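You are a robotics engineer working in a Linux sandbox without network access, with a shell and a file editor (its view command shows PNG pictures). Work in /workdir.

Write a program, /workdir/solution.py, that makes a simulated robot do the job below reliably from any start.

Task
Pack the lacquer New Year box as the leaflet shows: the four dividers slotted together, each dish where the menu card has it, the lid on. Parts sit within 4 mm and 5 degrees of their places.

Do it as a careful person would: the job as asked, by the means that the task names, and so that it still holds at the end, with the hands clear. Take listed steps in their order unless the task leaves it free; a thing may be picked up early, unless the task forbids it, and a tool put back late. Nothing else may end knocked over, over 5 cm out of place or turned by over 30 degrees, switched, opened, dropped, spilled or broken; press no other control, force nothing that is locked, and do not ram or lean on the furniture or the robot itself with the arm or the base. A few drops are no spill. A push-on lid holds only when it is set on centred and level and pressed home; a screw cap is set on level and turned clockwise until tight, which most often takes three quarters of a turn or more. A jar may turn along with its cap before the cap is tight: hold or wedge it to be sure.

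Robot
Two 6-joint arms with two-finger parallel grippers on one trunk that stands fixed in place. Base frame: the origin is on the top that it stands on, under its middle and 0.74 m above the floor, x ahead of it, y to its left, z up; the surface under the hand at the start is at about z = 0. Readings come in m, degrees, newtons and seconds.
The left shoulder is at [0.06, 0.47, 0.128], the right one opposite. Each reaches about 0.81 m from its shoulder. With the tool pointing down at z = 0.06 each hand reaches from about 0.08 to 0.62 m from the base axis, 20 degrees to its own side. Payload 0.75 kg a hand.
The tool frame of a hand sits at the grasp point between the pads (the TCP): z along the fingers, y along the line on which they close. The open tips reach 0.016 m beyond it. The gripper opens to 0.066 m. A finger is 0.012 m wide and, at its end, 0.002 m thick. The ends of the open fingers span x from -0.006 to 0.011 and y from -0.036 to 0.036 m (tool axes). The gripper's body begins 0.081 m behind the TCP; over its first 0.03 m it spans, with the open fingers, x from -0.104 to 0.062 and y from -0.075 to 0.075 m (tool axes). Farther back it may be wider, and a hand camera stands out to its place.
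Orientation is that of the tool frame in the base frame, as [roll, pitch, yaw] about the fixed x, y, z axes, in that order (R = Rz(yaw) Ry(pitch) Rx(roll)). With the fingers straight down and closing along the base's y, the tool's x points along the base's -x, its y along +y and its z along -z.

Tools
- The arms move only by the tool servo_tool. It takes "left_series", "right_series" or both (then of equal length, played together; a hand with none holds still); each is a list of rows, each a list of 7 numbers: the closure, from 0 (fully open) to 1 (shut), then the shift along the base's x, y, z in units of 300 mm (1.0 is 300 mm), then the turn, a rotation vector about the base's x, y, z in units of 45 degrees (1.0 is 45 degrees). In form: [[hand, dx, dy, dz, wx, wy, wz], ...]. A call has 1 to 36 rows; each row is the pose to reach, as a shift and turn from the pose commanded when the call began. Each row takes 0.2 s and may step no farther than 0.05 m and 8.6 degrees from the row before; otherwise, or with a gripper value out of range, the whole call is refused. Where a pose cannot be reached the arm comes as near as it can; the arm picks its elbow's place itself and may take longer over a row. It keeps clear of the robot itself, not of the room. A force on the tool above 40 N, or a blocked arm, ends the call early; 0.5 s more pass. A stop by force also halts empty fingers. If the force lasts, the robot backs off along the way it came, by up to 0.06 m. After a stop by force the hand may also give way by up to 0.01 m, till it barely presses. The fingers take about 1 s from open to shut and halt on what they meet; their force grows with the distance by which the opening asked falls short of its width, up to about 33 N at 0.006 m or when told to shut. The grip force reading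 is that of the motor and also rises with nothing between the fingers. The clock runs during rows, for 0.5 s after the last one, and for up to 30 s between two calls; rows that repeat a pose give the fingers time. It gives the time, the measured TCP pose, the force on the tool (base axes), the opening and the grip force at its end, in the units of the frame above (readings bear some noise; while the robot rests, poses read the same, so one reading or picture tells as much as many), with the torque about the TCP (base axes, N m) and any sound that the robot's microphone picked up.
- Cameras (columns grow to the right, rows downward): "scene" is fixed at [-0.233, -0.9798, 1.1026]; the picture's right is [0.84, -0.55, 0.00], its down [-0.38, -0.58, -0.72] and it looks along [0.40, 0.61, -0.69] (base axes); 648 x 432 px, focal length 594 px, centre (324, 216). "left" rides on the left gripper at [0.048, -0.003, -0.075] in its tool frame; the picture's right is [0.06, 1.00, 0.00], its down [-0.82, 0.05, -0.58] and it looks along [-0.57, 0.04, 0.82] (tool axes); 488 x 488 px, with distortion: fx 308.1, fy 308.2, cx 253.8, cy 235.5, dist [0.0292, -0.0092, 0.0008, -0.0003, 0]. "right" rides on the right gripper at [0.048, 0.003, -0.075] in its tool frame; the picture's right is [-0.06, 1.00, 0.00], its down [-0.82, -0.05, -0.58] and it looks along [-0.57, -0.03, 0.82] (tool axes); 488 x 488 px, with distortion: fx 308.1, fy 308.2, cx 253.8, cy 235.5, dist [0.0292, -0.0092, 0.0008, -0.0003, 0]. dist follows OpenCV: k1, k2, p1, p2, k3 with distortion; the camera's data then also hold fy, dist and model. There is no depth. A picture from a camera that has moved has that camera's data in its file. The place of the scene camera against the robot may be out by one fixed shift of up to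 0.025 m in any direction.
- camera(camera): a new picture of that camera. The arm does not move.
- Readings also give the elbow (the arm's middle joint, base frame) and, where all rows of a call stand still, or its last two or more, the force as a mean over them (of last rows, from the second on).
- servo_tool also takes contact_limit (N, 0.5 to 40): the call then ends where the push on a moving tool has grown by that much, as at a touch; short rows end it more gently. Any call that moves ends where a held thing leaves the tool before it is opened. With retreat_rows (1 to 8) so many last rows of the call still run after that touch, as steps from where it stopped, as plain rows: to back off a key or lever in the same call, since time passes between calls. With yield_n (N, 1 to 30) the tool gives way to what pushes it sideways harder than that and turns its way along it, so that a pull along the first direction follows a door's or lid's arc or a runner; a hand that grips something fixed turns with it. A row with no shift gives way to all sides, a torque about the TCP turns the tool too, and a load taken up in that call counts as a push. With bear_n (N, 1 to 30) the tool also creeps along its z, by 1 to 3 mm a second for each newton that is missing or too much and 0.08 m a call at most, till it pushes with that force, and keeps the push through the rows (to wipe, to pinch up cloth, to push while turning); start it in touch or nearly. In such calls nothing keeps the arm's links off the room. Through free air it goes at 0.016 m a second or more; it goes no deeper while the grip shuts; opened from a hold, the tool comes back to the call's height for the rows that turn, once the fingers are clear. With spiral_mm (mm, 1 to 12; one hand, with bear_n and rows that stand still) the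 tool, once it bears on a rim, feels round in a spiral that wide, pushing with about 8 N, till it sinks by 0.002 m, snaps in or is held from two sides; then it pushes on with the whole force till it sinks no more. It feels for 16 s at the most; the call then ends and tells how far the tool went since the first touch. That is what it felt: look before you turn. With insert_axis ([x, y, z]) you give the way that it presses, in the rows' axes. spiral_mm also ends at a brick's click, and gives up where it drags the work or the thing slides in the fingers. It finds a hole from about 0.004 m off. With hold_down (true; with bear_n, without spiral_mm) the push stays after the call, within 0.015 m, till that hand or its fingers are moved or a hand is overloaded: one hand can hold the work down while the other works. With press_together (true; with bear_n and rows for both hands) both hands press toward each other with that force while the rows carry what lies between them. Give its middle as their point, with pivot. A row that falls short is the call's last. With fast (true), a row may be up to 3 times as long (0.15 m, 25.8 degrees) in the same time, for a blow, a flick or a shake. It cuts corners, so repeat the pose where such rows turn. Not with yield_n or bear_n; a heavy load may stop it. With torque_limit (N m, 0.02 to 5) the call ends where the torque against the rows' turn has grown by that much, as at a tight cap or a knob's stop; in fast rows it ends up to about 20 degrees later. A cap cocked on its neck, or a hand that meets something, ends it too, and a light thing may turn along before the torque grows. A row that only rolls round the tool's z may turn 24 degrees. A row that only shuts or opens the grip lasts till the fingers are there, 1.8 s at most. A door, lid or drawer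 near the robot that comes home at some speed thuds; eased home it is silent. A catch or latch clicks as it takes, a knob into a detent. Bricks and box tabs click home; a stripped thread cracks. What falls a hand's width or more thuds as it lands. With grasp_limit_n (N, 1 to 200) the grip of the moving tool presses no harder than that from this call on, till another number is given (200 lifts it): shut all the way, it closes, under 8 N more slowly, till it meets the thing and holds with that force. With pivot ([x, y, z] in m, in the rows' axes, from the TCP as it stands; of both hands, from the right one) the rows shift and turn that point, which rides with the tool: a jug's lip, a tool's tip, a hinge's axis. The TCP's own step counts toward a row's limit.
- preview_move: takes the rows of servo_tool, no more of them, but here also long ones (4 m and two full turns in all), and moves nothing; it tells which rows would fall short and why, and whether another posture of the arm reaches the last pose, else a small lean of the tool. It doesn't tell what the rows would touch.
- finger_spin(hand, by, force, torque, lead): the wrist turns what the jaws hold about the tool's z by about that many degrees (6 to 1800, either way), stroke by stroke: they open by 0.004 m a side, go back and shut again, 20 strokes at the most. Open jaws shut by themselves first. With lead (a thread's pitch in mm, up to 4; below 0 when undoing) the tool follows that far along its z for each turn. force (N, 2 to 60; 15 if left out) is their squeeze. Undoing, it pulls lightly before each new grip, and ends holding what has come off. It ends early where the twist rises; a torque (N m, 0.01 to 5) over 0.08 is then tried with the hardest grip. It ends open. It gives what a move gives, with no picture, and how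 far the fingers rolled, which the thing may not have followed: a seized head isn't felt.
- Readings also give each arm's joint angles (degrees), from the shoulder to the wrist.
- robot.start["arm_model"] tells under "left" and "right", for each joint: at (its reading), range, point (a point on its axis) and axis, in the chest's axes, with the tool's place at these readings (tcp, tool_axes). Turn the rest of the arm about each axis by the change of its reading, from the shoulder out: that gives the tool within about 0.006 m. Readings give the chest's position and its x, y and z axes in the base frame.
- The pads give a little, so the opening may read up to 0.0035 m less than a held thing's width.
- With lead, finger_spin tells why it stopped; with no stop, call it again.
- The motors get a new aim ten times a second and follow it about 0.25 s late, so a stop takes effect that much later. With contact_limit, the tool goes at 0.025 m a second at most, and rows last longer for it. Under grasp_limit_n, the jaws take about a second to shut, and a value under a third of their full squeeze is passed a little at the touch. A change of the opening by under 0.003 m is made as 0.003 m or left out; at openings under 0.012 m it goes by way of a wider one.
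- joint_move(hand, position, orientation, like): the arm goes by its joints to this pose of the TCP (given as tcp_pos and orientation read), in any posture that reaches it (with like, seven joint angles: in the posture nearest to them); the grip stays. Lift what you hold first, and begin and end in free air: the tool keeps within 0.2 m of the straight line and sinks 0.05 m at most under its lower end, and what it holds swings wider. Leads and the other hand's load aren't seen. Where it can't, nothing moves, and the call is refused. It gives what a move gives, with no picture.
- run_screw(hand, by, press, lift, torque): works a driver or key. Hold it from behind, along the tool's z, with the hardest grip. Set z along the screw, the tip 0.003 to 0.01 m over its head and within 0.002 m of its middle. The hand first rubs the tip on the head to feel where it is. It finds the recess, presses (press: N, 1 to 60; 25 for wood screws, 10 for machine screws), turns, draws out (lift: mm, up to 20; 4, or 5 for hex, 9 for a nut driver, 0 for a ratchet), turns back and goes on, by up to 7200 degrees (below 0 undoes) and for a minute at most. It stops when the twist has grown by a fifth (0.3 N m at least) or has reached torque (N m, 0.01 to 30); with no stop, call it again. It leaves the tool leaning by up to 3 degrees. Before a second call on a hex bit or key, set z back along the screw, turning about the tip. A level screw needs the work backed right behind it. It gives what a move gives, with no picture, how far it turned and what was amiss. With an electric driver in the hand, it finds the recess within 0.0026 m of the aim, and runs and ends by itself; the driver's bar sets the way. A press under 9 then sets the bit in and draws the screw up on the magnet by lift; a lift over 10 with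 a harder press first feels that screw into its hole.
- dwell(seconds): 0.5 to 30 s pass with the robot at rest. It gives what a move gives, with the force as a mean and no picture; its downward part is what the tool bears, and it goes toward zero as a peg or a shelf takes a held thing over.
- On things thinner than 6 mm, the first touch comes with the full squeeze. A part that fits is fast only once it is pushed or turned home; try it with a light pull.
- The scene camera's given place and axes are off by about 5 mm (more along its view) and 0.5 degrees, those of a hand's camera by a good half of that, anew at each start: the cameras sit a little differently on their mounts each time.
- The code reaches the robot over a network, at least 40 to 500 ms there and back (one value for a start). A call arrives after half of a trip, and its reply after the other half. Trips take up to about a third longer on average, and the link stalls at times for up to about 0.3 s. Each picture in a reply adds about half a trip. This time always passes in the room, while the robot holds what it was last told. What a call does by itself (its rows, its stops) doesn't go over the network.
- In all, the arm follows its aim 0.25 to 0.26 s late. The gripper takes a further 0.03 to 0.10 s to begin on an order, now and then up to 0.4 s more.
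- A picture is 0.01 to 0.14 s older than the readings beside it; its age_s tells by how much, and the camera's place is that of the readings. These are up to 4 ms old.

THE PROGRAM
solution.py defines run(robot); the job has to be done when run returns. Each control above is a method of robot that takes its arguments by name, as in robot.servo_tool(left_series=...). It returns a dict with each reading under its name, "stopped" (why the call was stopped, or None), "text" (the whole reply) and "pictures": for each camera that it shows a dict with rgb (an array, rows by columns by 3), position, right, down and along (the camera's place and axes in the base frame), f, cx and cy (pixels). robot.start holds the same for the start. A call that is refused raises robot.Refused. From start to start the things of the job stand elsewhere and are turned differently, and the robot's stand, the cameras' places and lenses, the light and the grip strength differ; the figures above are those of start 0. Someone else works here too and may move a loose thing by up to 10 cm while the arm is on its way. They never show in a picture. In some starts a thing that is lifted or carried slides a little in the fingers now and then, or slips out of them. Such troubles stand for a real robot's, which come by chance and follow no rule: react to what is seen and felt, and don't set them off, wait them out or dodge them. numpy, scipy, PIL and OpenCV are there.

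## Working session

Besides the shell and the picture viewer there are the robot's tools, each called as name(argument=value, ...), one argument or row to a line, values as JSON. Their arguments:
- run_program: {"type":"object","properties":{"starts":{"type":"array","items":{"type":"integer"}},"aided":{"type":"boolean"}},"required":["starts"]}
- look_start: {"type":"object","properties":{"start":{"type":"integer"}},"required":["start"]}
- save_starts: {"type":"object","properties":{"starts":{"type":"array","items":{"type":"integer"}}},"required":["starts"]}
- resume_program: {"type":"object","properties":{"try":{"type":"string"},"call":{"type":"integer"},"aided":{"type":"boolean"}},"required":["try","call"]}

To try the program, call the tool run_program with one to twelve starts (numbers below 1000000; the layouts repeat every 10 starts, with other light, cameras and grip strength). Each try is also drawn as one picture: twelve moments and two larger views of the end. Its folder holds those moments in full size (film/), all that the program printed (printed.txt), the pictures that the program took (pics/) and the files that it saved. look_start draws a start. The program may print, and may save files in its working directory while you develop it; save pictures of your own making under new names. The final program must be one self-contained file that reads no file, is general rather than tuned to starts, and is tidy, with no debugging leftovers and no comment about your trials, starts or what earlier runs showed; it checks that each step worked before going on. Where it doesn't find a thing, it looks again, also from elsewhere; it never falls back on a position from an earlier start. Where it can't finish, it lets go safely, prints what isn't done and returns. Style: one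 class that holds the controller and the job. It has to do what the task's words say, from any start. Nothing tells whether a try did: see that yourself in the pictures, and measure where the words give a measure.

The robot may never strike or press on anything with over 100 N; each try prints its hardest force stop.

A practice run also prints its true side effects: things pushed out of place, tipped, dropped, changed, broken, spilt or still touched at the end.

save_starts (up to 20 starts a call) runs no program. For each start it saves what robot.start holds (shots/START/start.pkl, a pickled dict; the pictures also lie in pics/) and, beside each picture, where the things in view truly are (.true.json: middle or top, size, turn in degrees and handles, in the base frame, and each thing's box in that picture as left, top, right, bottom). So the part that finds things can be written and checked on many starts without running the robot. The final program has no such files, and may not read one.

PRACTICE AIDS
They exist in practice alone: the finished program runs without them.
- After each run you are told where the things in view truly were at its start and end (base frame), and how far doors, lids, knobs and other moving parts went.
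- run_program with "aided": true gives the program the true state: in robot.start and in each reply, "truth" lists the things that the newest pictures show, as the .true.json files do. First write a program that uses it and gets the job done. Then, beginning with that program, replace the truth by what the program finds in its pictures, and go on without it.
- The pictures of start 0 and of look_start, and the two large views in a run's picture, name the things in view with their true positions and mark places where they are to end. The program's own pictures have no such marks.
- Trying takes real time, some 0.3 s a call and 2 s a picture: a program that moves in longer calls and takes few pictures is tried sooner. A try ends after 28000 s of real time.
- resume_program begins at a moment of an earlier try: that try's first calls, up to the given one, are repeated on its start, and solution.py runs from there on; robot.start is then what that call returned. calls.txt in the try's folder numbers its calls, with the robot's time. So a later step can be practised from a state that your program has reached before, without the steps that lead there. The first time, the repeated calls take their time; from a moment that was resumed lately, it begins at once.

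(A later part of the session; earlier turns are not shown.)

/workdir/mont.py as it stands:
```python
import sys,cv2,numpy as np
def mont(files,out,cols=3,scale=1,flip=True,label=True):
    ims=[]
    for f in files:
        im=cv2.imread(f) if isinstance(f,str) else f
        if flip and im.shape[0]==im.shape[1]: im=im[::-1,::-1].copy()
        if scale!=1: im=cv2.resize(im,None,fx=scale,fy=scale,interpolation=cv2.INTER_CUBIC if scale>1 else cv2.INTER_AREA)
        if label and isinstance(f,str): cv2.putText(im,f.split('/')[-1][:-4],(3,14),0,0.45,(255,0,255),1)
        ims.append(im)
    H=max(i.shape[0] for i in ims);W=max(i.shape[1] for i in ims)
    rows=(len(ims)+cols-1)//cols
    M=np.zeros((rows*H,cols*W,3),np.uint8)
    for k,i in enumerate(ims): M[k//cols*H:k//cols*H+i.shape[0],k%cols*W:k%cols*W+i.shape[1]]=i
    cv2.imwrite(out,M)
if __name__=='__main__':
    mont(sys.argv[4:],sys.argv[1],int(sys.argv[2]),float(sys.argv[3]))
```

```bash
cd /workdir && sed -n 700,900p solution.py; for n in 105 106 107 108; do echo == $n; grep -v "servo_tool$\|camera$\|preview_move$" runs/043_start$n/calls.txt | head; done
```

```text
class Packer:
    """The controller of both arms and the job."""

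    def __init__(self, robot):
        self.robot = robot
        self.arms = {name: make_arm(robot.start, name) for name in HANDS}
        self.left, self.right = self.arms["left"], self.arms["right"]
        self.read(robot.start)
        for arm in self.arms.values():
            arm.command = arm.q.copy()
        self.box = self.lid = self.rack = self.menu = None
        self.dividers, self.dishes, self.packed, self.covered = 0, {}, {}, False
        self.shifts, self.holds, self.missed = Counter(), Counter(), flat(0.3, 0.1)

    def work(self):
        """Does the steps in the leaflet's order; if one cannot be done, says what is left."""
        steps = [("find the box and the lid", self.survey_right), ("read the menu card", self.survey_menu)]
        steps += [("fit divider %d" % (number + 1), self.pack_divider, number) for number in range(len(SEATS))]
        steps += [("fill cell %d of the menu card" % (cell + 1), self.pack_dish, cell) for cell in ORDER]
        steps += [("check the dishes", self.check_dishes), ("put the lid on", self.put_lid)]
        try:
            while steps:
                self.attempt(*steps[0][1:])
                del steps[0]
        except (Trouble, self.robot.Refused) as trouble:
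            print("Stopped: %s. Not done: %s." % (trouble, ", ".join(step[0] for step in steps)))
        for arm in self.arms.values():
            with suppress(Trouble, self.robot.Refused):
                self.park(arm)

    def attempt(self, step, *what):
        """Does a step; after trouble it frees the hands and begins that step anew."""
        for left in reversed(range(TRIES)):
            try:
                return step(*what)
            except (Trouble, self.robot.Refused) as trouble:
                for arm in self.arms.values():
                    self.let_go(arm)
                if not left:
                    raise trouble

    def let_go(self, arm):
        """Puts a thing that is held in the air back where it was taken, and brings the empty hand up."""
        with suppress(Trouble):
            if arm.held is not None and arm.taken is not None:
                self.travel(arm, flat(z=0.035) @ arm.taken)
                self.approach(arm, arm.taken, 0.03, 0.018, 0.003)
                self.lower(arm, arm.taken, 0.014, -0.002)
        with suppress(Trouble):
            if arm.held is not None or tool_pose(arm)[2, 3] < 0.11:
                self.release(arm)

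    # ------------------------------------------------------------ moving

    def read(self, reply):
        """Takes over the readings; the tool's pose refines the rounded joint angles."""
        weights = np.array([1e4] * 3 + [1500.0] * 3)
        for name, arm in self.arms.items():
            q = np.radians(reply[name + "_joint angles"])[JOINTS]
            turn = Rotation.from_euler("xyz", reply[name + "_orientation"], degrees=True).as_matrix()
            state = chain(arm, q)
            J = jacobian(*state) * weights[:, None]
            miss = gap(state[0], pose(turn, reply[name + "_tcp_pos"])) * weights
            arm.q = q + np.linalg.solve(J.T @ J + 1500 ** 2 * np.eye(6), J.T @ miss)
            arm.width = reply[name + "_width"]

    def send(self, arm, commands, **options):
        """Plays joint commands as rows. False if the arm fell short of them."""
        rows = [arm.command]
        for command in commands:
            step, last = gap(*chain(arm, [rows[-1], command])[0]), rows[-1]
            parts = 1 + int(max(np.linalg.norm(step[:3]) / 0.045, np.linalg.norm(step[3:]) / 0.135,
                                abs(command - last).max() / 0.2))
            rows += [last + (command - last) * (part + 1) / parts for part in range(parts)]
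        for first in range(0, len(rows) - 1, 36):
            base, *poses = chain(arm, rows[first:first + 37])[0]
            series = [[float(arm.closure), *(gap(base, T) / ROW_UNITS).tolist()] for T in poses]
            reply = self.robot.servo_tool(**{arm.name + "_series": series}, **options)
            self.read(reply)
            arm.command = rows[first + len(poses)].copy()
            short = reply["stopped"] or "out of reach" in reply["text"]
            if short:
                arm.command = arm.q + lag_matrix(arm, arm.q) @ arm.lag[:18]
                arm.lag_cov[:6, :6] += np.diag([0.01] * 3 + [0.03] * 3) ** 2
            if arm.held is not None and ("left the tool" in reply["text"] or arm.width < arm.span / 2):
                arm.held, self.missed = None, tool_pose(arm)
                raise Trouble("a part slipped out of the %s hand" % arm.name)
            if reply["stopped"]:
                raise Trouble("the %s arm met something" % arm.name)
            if short:
                return False
        return True

    def move(self, arm, goal, step=0.04, free=True):
        """Goes straight to goal, leading each joint by its friction; in free air it learns that lead."""
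        end, start, here = reach(arm, goal, 1.5), arm.q.copy(), tool_pose(arm)
        if end is None:
            raise Trouble("a pose is out of the %s arm's reach" % arm.name)
        shift = goal[:3, 3] - here[:3, 3]
        count = int(1.4 * max(np.linalg.norm(shift) / step, abs(end - start).max() / (3 * step))) + 1
        slack = arm.command - arm.q - lag_matrix(arm, arm.q) @ arm.lag[:18]
        commands, sides, q = [], np.zeros(6), start
        shares = np.linspace(0, 1, count + 1)[1:]
        for ahead in route(arm, goal, end, shares ** 2 * (3 - 2 * shares)):
            moving = abs(ahead - q) > np.radians(0.03)
            sides, q = np.where(moving, np.sign(ahead - q), sides), np.where(moving, ahead, q)
            commands.append(q + lag_matrix(arm, q) @ arm.lag[:18] + np.where(sides, sides * arm.lag[18:], slack))
        if self.send(arm, commands + commands[-1:]) and free:
            self.learn(arm, sides, start)
        return gap(tool_pose(arm), goal)

    def learn(self, arm, sides, start):
        """Kalman update of the lead from the joints that were driven in the last move."""
        travel = np.linalg.norm(arm.q - start)
        arm.lag_cov += np.diag(np.r_[np.zeros(6), [np.radians(0.06) ** 2 + (0.003 * travel) ** 2] * 6,
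                                     np.zeros(6), [np.radians(0.015) ** 2] * 6])
        H = np.hstack([lag_matrix(arm, arm.q), np.diag(sides)])[sides != 0]
        miss = (arm.command - arm.q)[sides != 0] - H @ arm.lag
        noise = np.radians(0.08 + 0.1 * min(travel, 1.0)) ** 2 + (0.3 * miss) ** 2
        gain = arm.lag_cov @ H.T @ np.linalg.inv(H @ arm.lag_cov @ H.T + np.diag(noise))
        arm.lag = arm.lag + gain @ miss
        arm.lag[18:] = np.maximum(arm.lag[18:], 0)
        arm.lag_cov = arm.lag_cov - gain @ H @ arm.lag_cov

    def settle(self, arm, goal, within, step=0.04):
        """Moves, then corrects until the tool is at goal; a degree counts as 1.5 mm."""
        for _ in range(4):
            miss = self.move(arm, goal, step)
            if max(np.linalg.norm(miss[:3]), 0.086 * np.linalg.norm(miss[3:])) < within:
                break
        if np.linalg.norm(miss[:3]) > 0.006:
            raise Trouble("the %s hand did not get to its place" % arm.name)

    def approach(self, arm, goal, top, bottom, within, radius=0.0):
        """Comes down toward goal in short steps through free air, and again until it keeps to the vertical."""
        for _ in range(4):
            for height in np.linspace(top, bottom, 4):
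                miss = self.move(arm, flat(z=height) @ goal, 0.008)
                if miss[2] < -0.008:
                    raise Trouble("something is in the way of the %s hand" % arm.name)
            if np.linalg.norm(miss[:2]) + radius * abs(miss[5]) < within and abs(miss[2]) < 0.0015:
                return

    def lower(self, arm, goal, top, bottom):
        """Lowers the held thing from top to bottom above goal or until it rests; gives the height that it came to."""
        arm.taken = None
        for height in [*np.arange(top, bottom + 0.002, -0.004), bottom]:
            miss = self.move(arm, flat(z=height) @ goal, 0.004, free=False)
            if miss[2] < -0.003:
                break
        return height - miss[2]

    def press_home(self, arm, goal, top, bottom):
        """Lowers the held thing into its seat; if it rests on an edge, feels around for the way in."""
        middle = goal @ arm.held
        height = self.lower(arm, goal, top, bottom - 0.004)
        for x, y, yaw in WIGGLES:
            if height < bottom + 0.003:
                break
            height = self.lower(arm, middle @ flat(x, y, 0, yaw) @ inverse(arm.held), height + 0.003, bottom - 0.004)

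    def is_clear(self, arm, goal):
        """Whether the arm can come down to goal without meeting the robot itself, with a little room to spare."""
        inward = arm.points[0, :2] - goal[:2, 3]
        q = reach(arm, flat(*0.003 * inward / np.linalg.norm(inward)) @ goal)
        if q is None:
            return False
        base, middle, last = chain(arm, [arm.command, (arm.q + q) / 2, q + lag_matrix(arm, q) @ arm.lag[:18]])[0]
        rows = [[arm.closure, *(gap(base, T) / ROW_UNITS).tolist()]
                for T in (flat(z=0.06) @ middle, flat(z=0.1) @ last, last)]
        return "short" not in self.robot.preview_move(**{arm.name + "_series": rows})["text"]

    def fingers(self, arm, width, force=200):
        arm.closure = float(np.clip(1 - width / OPEN, 0, 1))
        self.send(arm, [arm.command] * 2, grasp_limit_n=force)

    def hold(self, arm, T, span, force=200):
        """Shuts the fingers on the thing at T, which is span wide and gets centred between them."""
        self.fingers(arm, 0, force)
        if abs(arm.width - span) > 0.0015 + 0.03 * span:
            raise Trouble("the %s hand missed its grip" % arm.name)
        arm.held, arm.span, arm.taken = inverse(tool_pose(arm)) @ T, span, tool_pose(arm)
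        up = arm.held[:3, 2]
        arm.held[1, 3] = -up[1] * (0.01 - arm.held[2, 3]) / up[2]

    def release(self, arm):
        """Eases off, opens the fingers a little and draws them back along their length."""
        if arm.held is not None:
            self.move(arm, flat(z=-0.001) @ tool_pose(arm), free=False)
        arm.held = None
        if arm.closure == 1:
            self.fingers(arm, max(arm.width + 0.0075, 0.015))
        for back, step in ((0.02, 0.01), (0.035, 0.04)):
            goal = tool_pose(arm) @ flat(z=-back)
            self.move(arm, self.above(arm, goal, goal[2, 3]), step)

    def above(self, arm, T, height):
        """T raised to height, and drawn in toward the shoulder as far as the reach asks."""
        inward = arm.points[0, :2] - T[:2, 3]
        for back in np.arange(0, 0.1, 0.01):
            raised = flat(*back * inward / np.linalg.norm(inward), height - T[2, 3]) @ T
== 105
== 106
== 107
== 108
```

```bash
cd /workdir && cmp solution.py final_v2.py && echo same && R=runs/043_start105/pics && python3 mont.py /tmp/m105.png 4 0.7 $R/{712_right,721_left,746_left,758_right,764_right,796_left,804_left,832_left,838_left,859_right,879_right,883_right,895_left,914_left,959_right,1011_right}.png; python3 - <<'E'
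import cv2
im=cv2.imread('/workdir/runs/043_start105/film.png'); print(im.shape)
E
```

```text
same
(1000, 1280, 3)
```

View /tmp/m105.png

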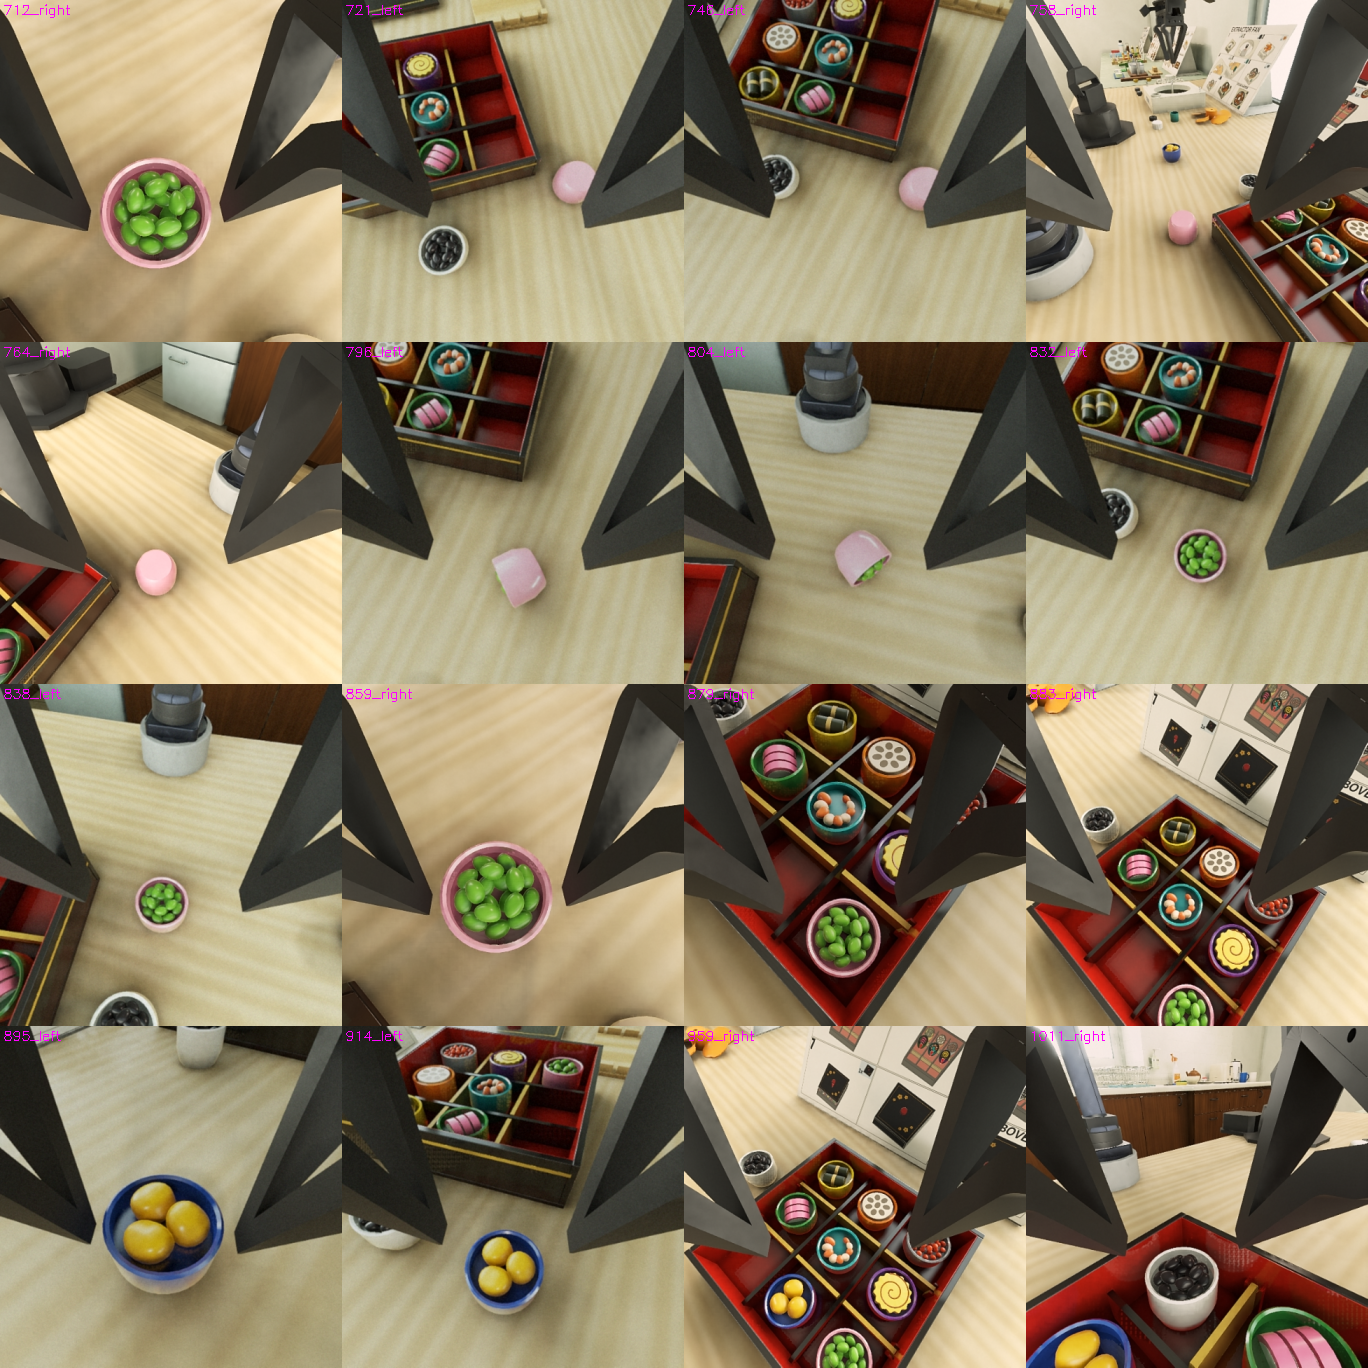

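```bash
cd /workdir && python3 - <<'E'
import json,glob,numpy as np
for s,ns in ((105,('709_right','712_right','721_left')),(106,('785_right','789_right','791_right','801_left'))):
    for n in ns:
        f=f'runs/043_start{s}/pics/{n}.json'
        try:
            d=json.load(open(f)); print(s,n,{k:d[k] for k in d if k in('position','along','time','age_s')})
        except Exception as e: print(s,n,e)
E
echo; grep -n "camera" runs/043_start106/calls.txt | awk -F: '$1>700 && $1<800' | tr '\n' ';'; echo; sed -n 735,775p runs/043_start106/calls.txt | tr '\n' ';'; echo; ls runs/043_start106/pics | grep png | awk -F_ '($1+0)>=740' | sort -n | tr '\n' ' '
```

```text
105 709_right {'position': [0.2495, 0.0456, 0.1457], 'along': [-0.2081, 0.2341, -0.9497], 'age_s': 0.037}
105 712_right {'position': [0.2537, 0.0416, 0.1222], 'along': [-0.2076, 0.234, -0.9498], 'age_s': 0.024}
105 721_left {'position': [0.2704, 0.0552, 0.2668], 'along': [0.0139, -0.3326, -0.943], 'age_s': 0.051}
106 785_right {'position': [0.2117, -0.0499, 0.1398], 'along': [0.3437, 0.7995, -0.4925], 'age_s': 0.022}
106 789_right {'position': [0.2178, -0.0351, 0.1087], 'along': [0.3495, 0.8, -0.4878], 'age_s': 0.037}
106 791_right {'position': [0.2208, -0.0265, 0.0849], 'along': [0.348, 0.798, -0.492], 'age_s': 0.021}
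106 801_left {'position': [0.2669, 0.0701, 0.3028], 'along': [-0.0926, -0.3167, -0.944], 'age_s': 0.039}

710:710 1018.8 s camera;728:728 1034.0 s camera;732:732 1038.1 s camera;734:734 1040.0 s camera;743:743 1060.3 s camera;745:745 1063.4 s camera;747:747 1069.0 s camera;749:749 1073.5 s camera;751:751 1080.7 s camera;768:768 1100.3 s camera;770:770 1102.1 s camera;772:772 1104.0 s camera;791:791 1134.2 s camera;795:795 1142.7 s camera;
735 1042.6 s servo_tool;736 1044.7 s servo_tool;737 1046.0 s servo_tool;738 1047.6 s servo_tool;739 1049.0 s servo_tool;740 1052.9 s servo_tool;741 1058.7 s servo_tool;742 1060.1 s servo_tool;743 1060.3 s camera;744 1063.2 s servo_tool;745 1063.4 s camera;746 1068.8 s servo_tool;747 1069.0 s camera;748 1073.3 s servo_tool;749 1073.5 s camera;750 1080.5 s servo_tool;751 1080.7 s camera;752 1088.9 s servo_tool;753 1090.2 s servo_tool;754 1090.5 s preview_move;755 1090.8 s preview_move;756 1091.0 s preview_move;757 1091.3 s preview_move;758 1091.6 s preview_move;759 1091.9 s preview_move;760 1092.1 s preview_move;761 1092.4 s preview_move;762 1092.6 s preview_move;763 1092.9 s preview_move;764 1093.2 s preview_move;765 1097.2 s servo_tool;766 1098.5 s servo_tool;767 1100.1 s servo_tool;768 1100.3 s camera;769 1101.8 s servo_tool;770 1102.1 s camera;771 1103.8 s servo_tool;772 1104.0 s camera;773 1106.5 s servo_tool;774 1108.3 s servo_tool;775 1109.7 s servo_tool;
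742_left.png 745_left.png 747_left.png 767_left.png 785_right.png 789_right.png 791_right.png 801_left.png 803_left.png 805_left.png 807_left.png 809_left.png 826_right.png 828_right.png 830_right.png 850_right.png 854_right.png 889_right.png 891_right.png 894_right.png 914_right.png 918_right.png 920_right.png 922_right.png 924_right.png 926_right.png 929_right.png 957_right.png 
```

```bash
cd /workdir && R=runs/043_start106/pics && F=$(ls $R | grep png | awk -F_ '($1+0)>=760' | sort -n | head -16 | sed "s#^#$R/#") && python3 mont.py /tmp/m106.png 4 0.6 $F
```

```text
(no output)
```

View /tmp/m106.png

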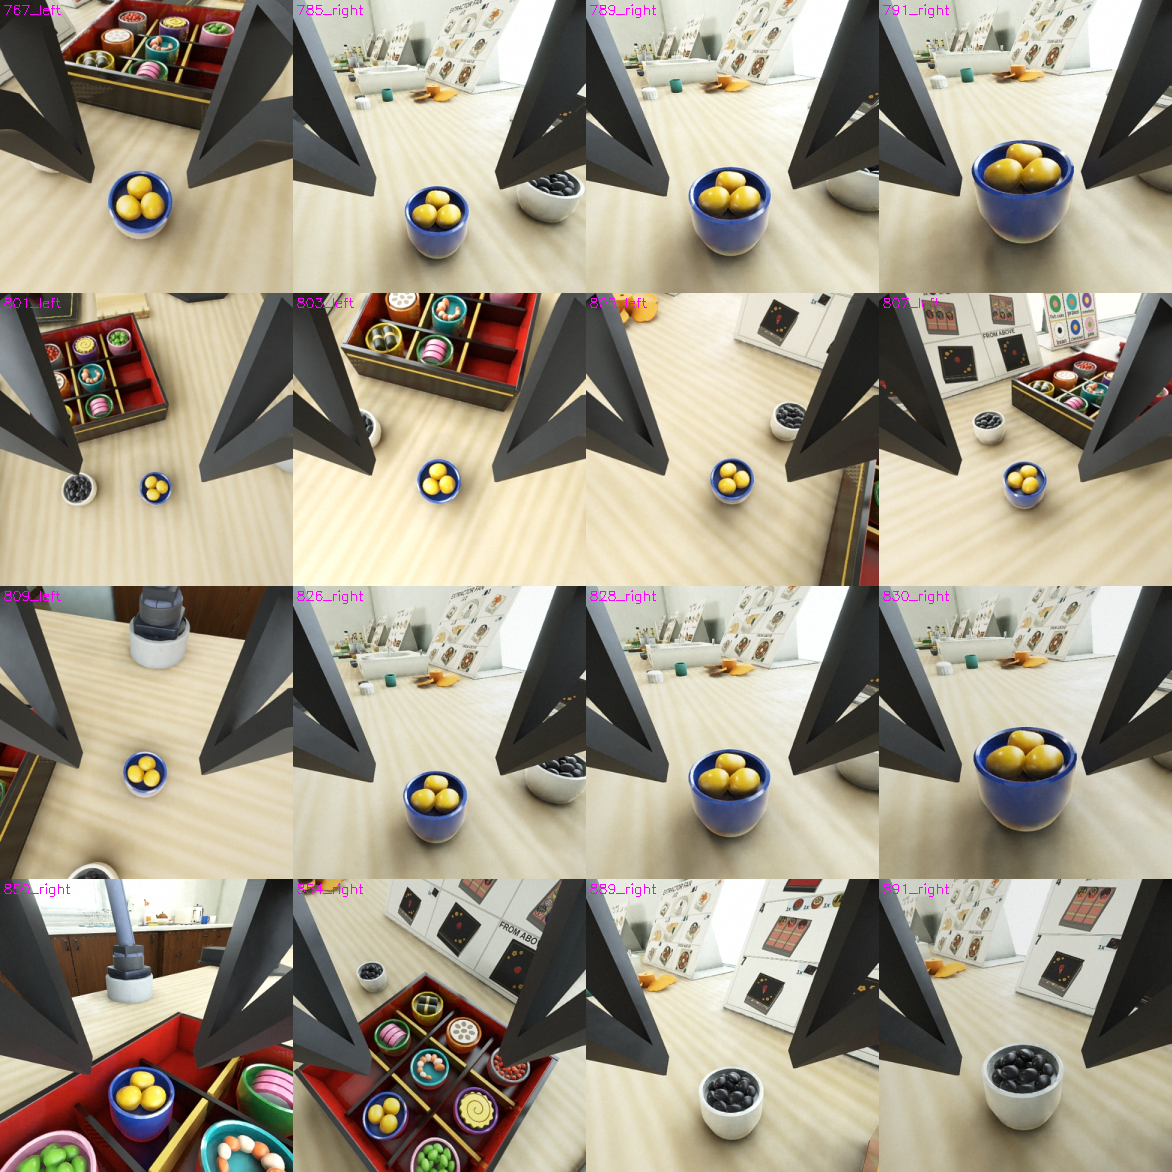

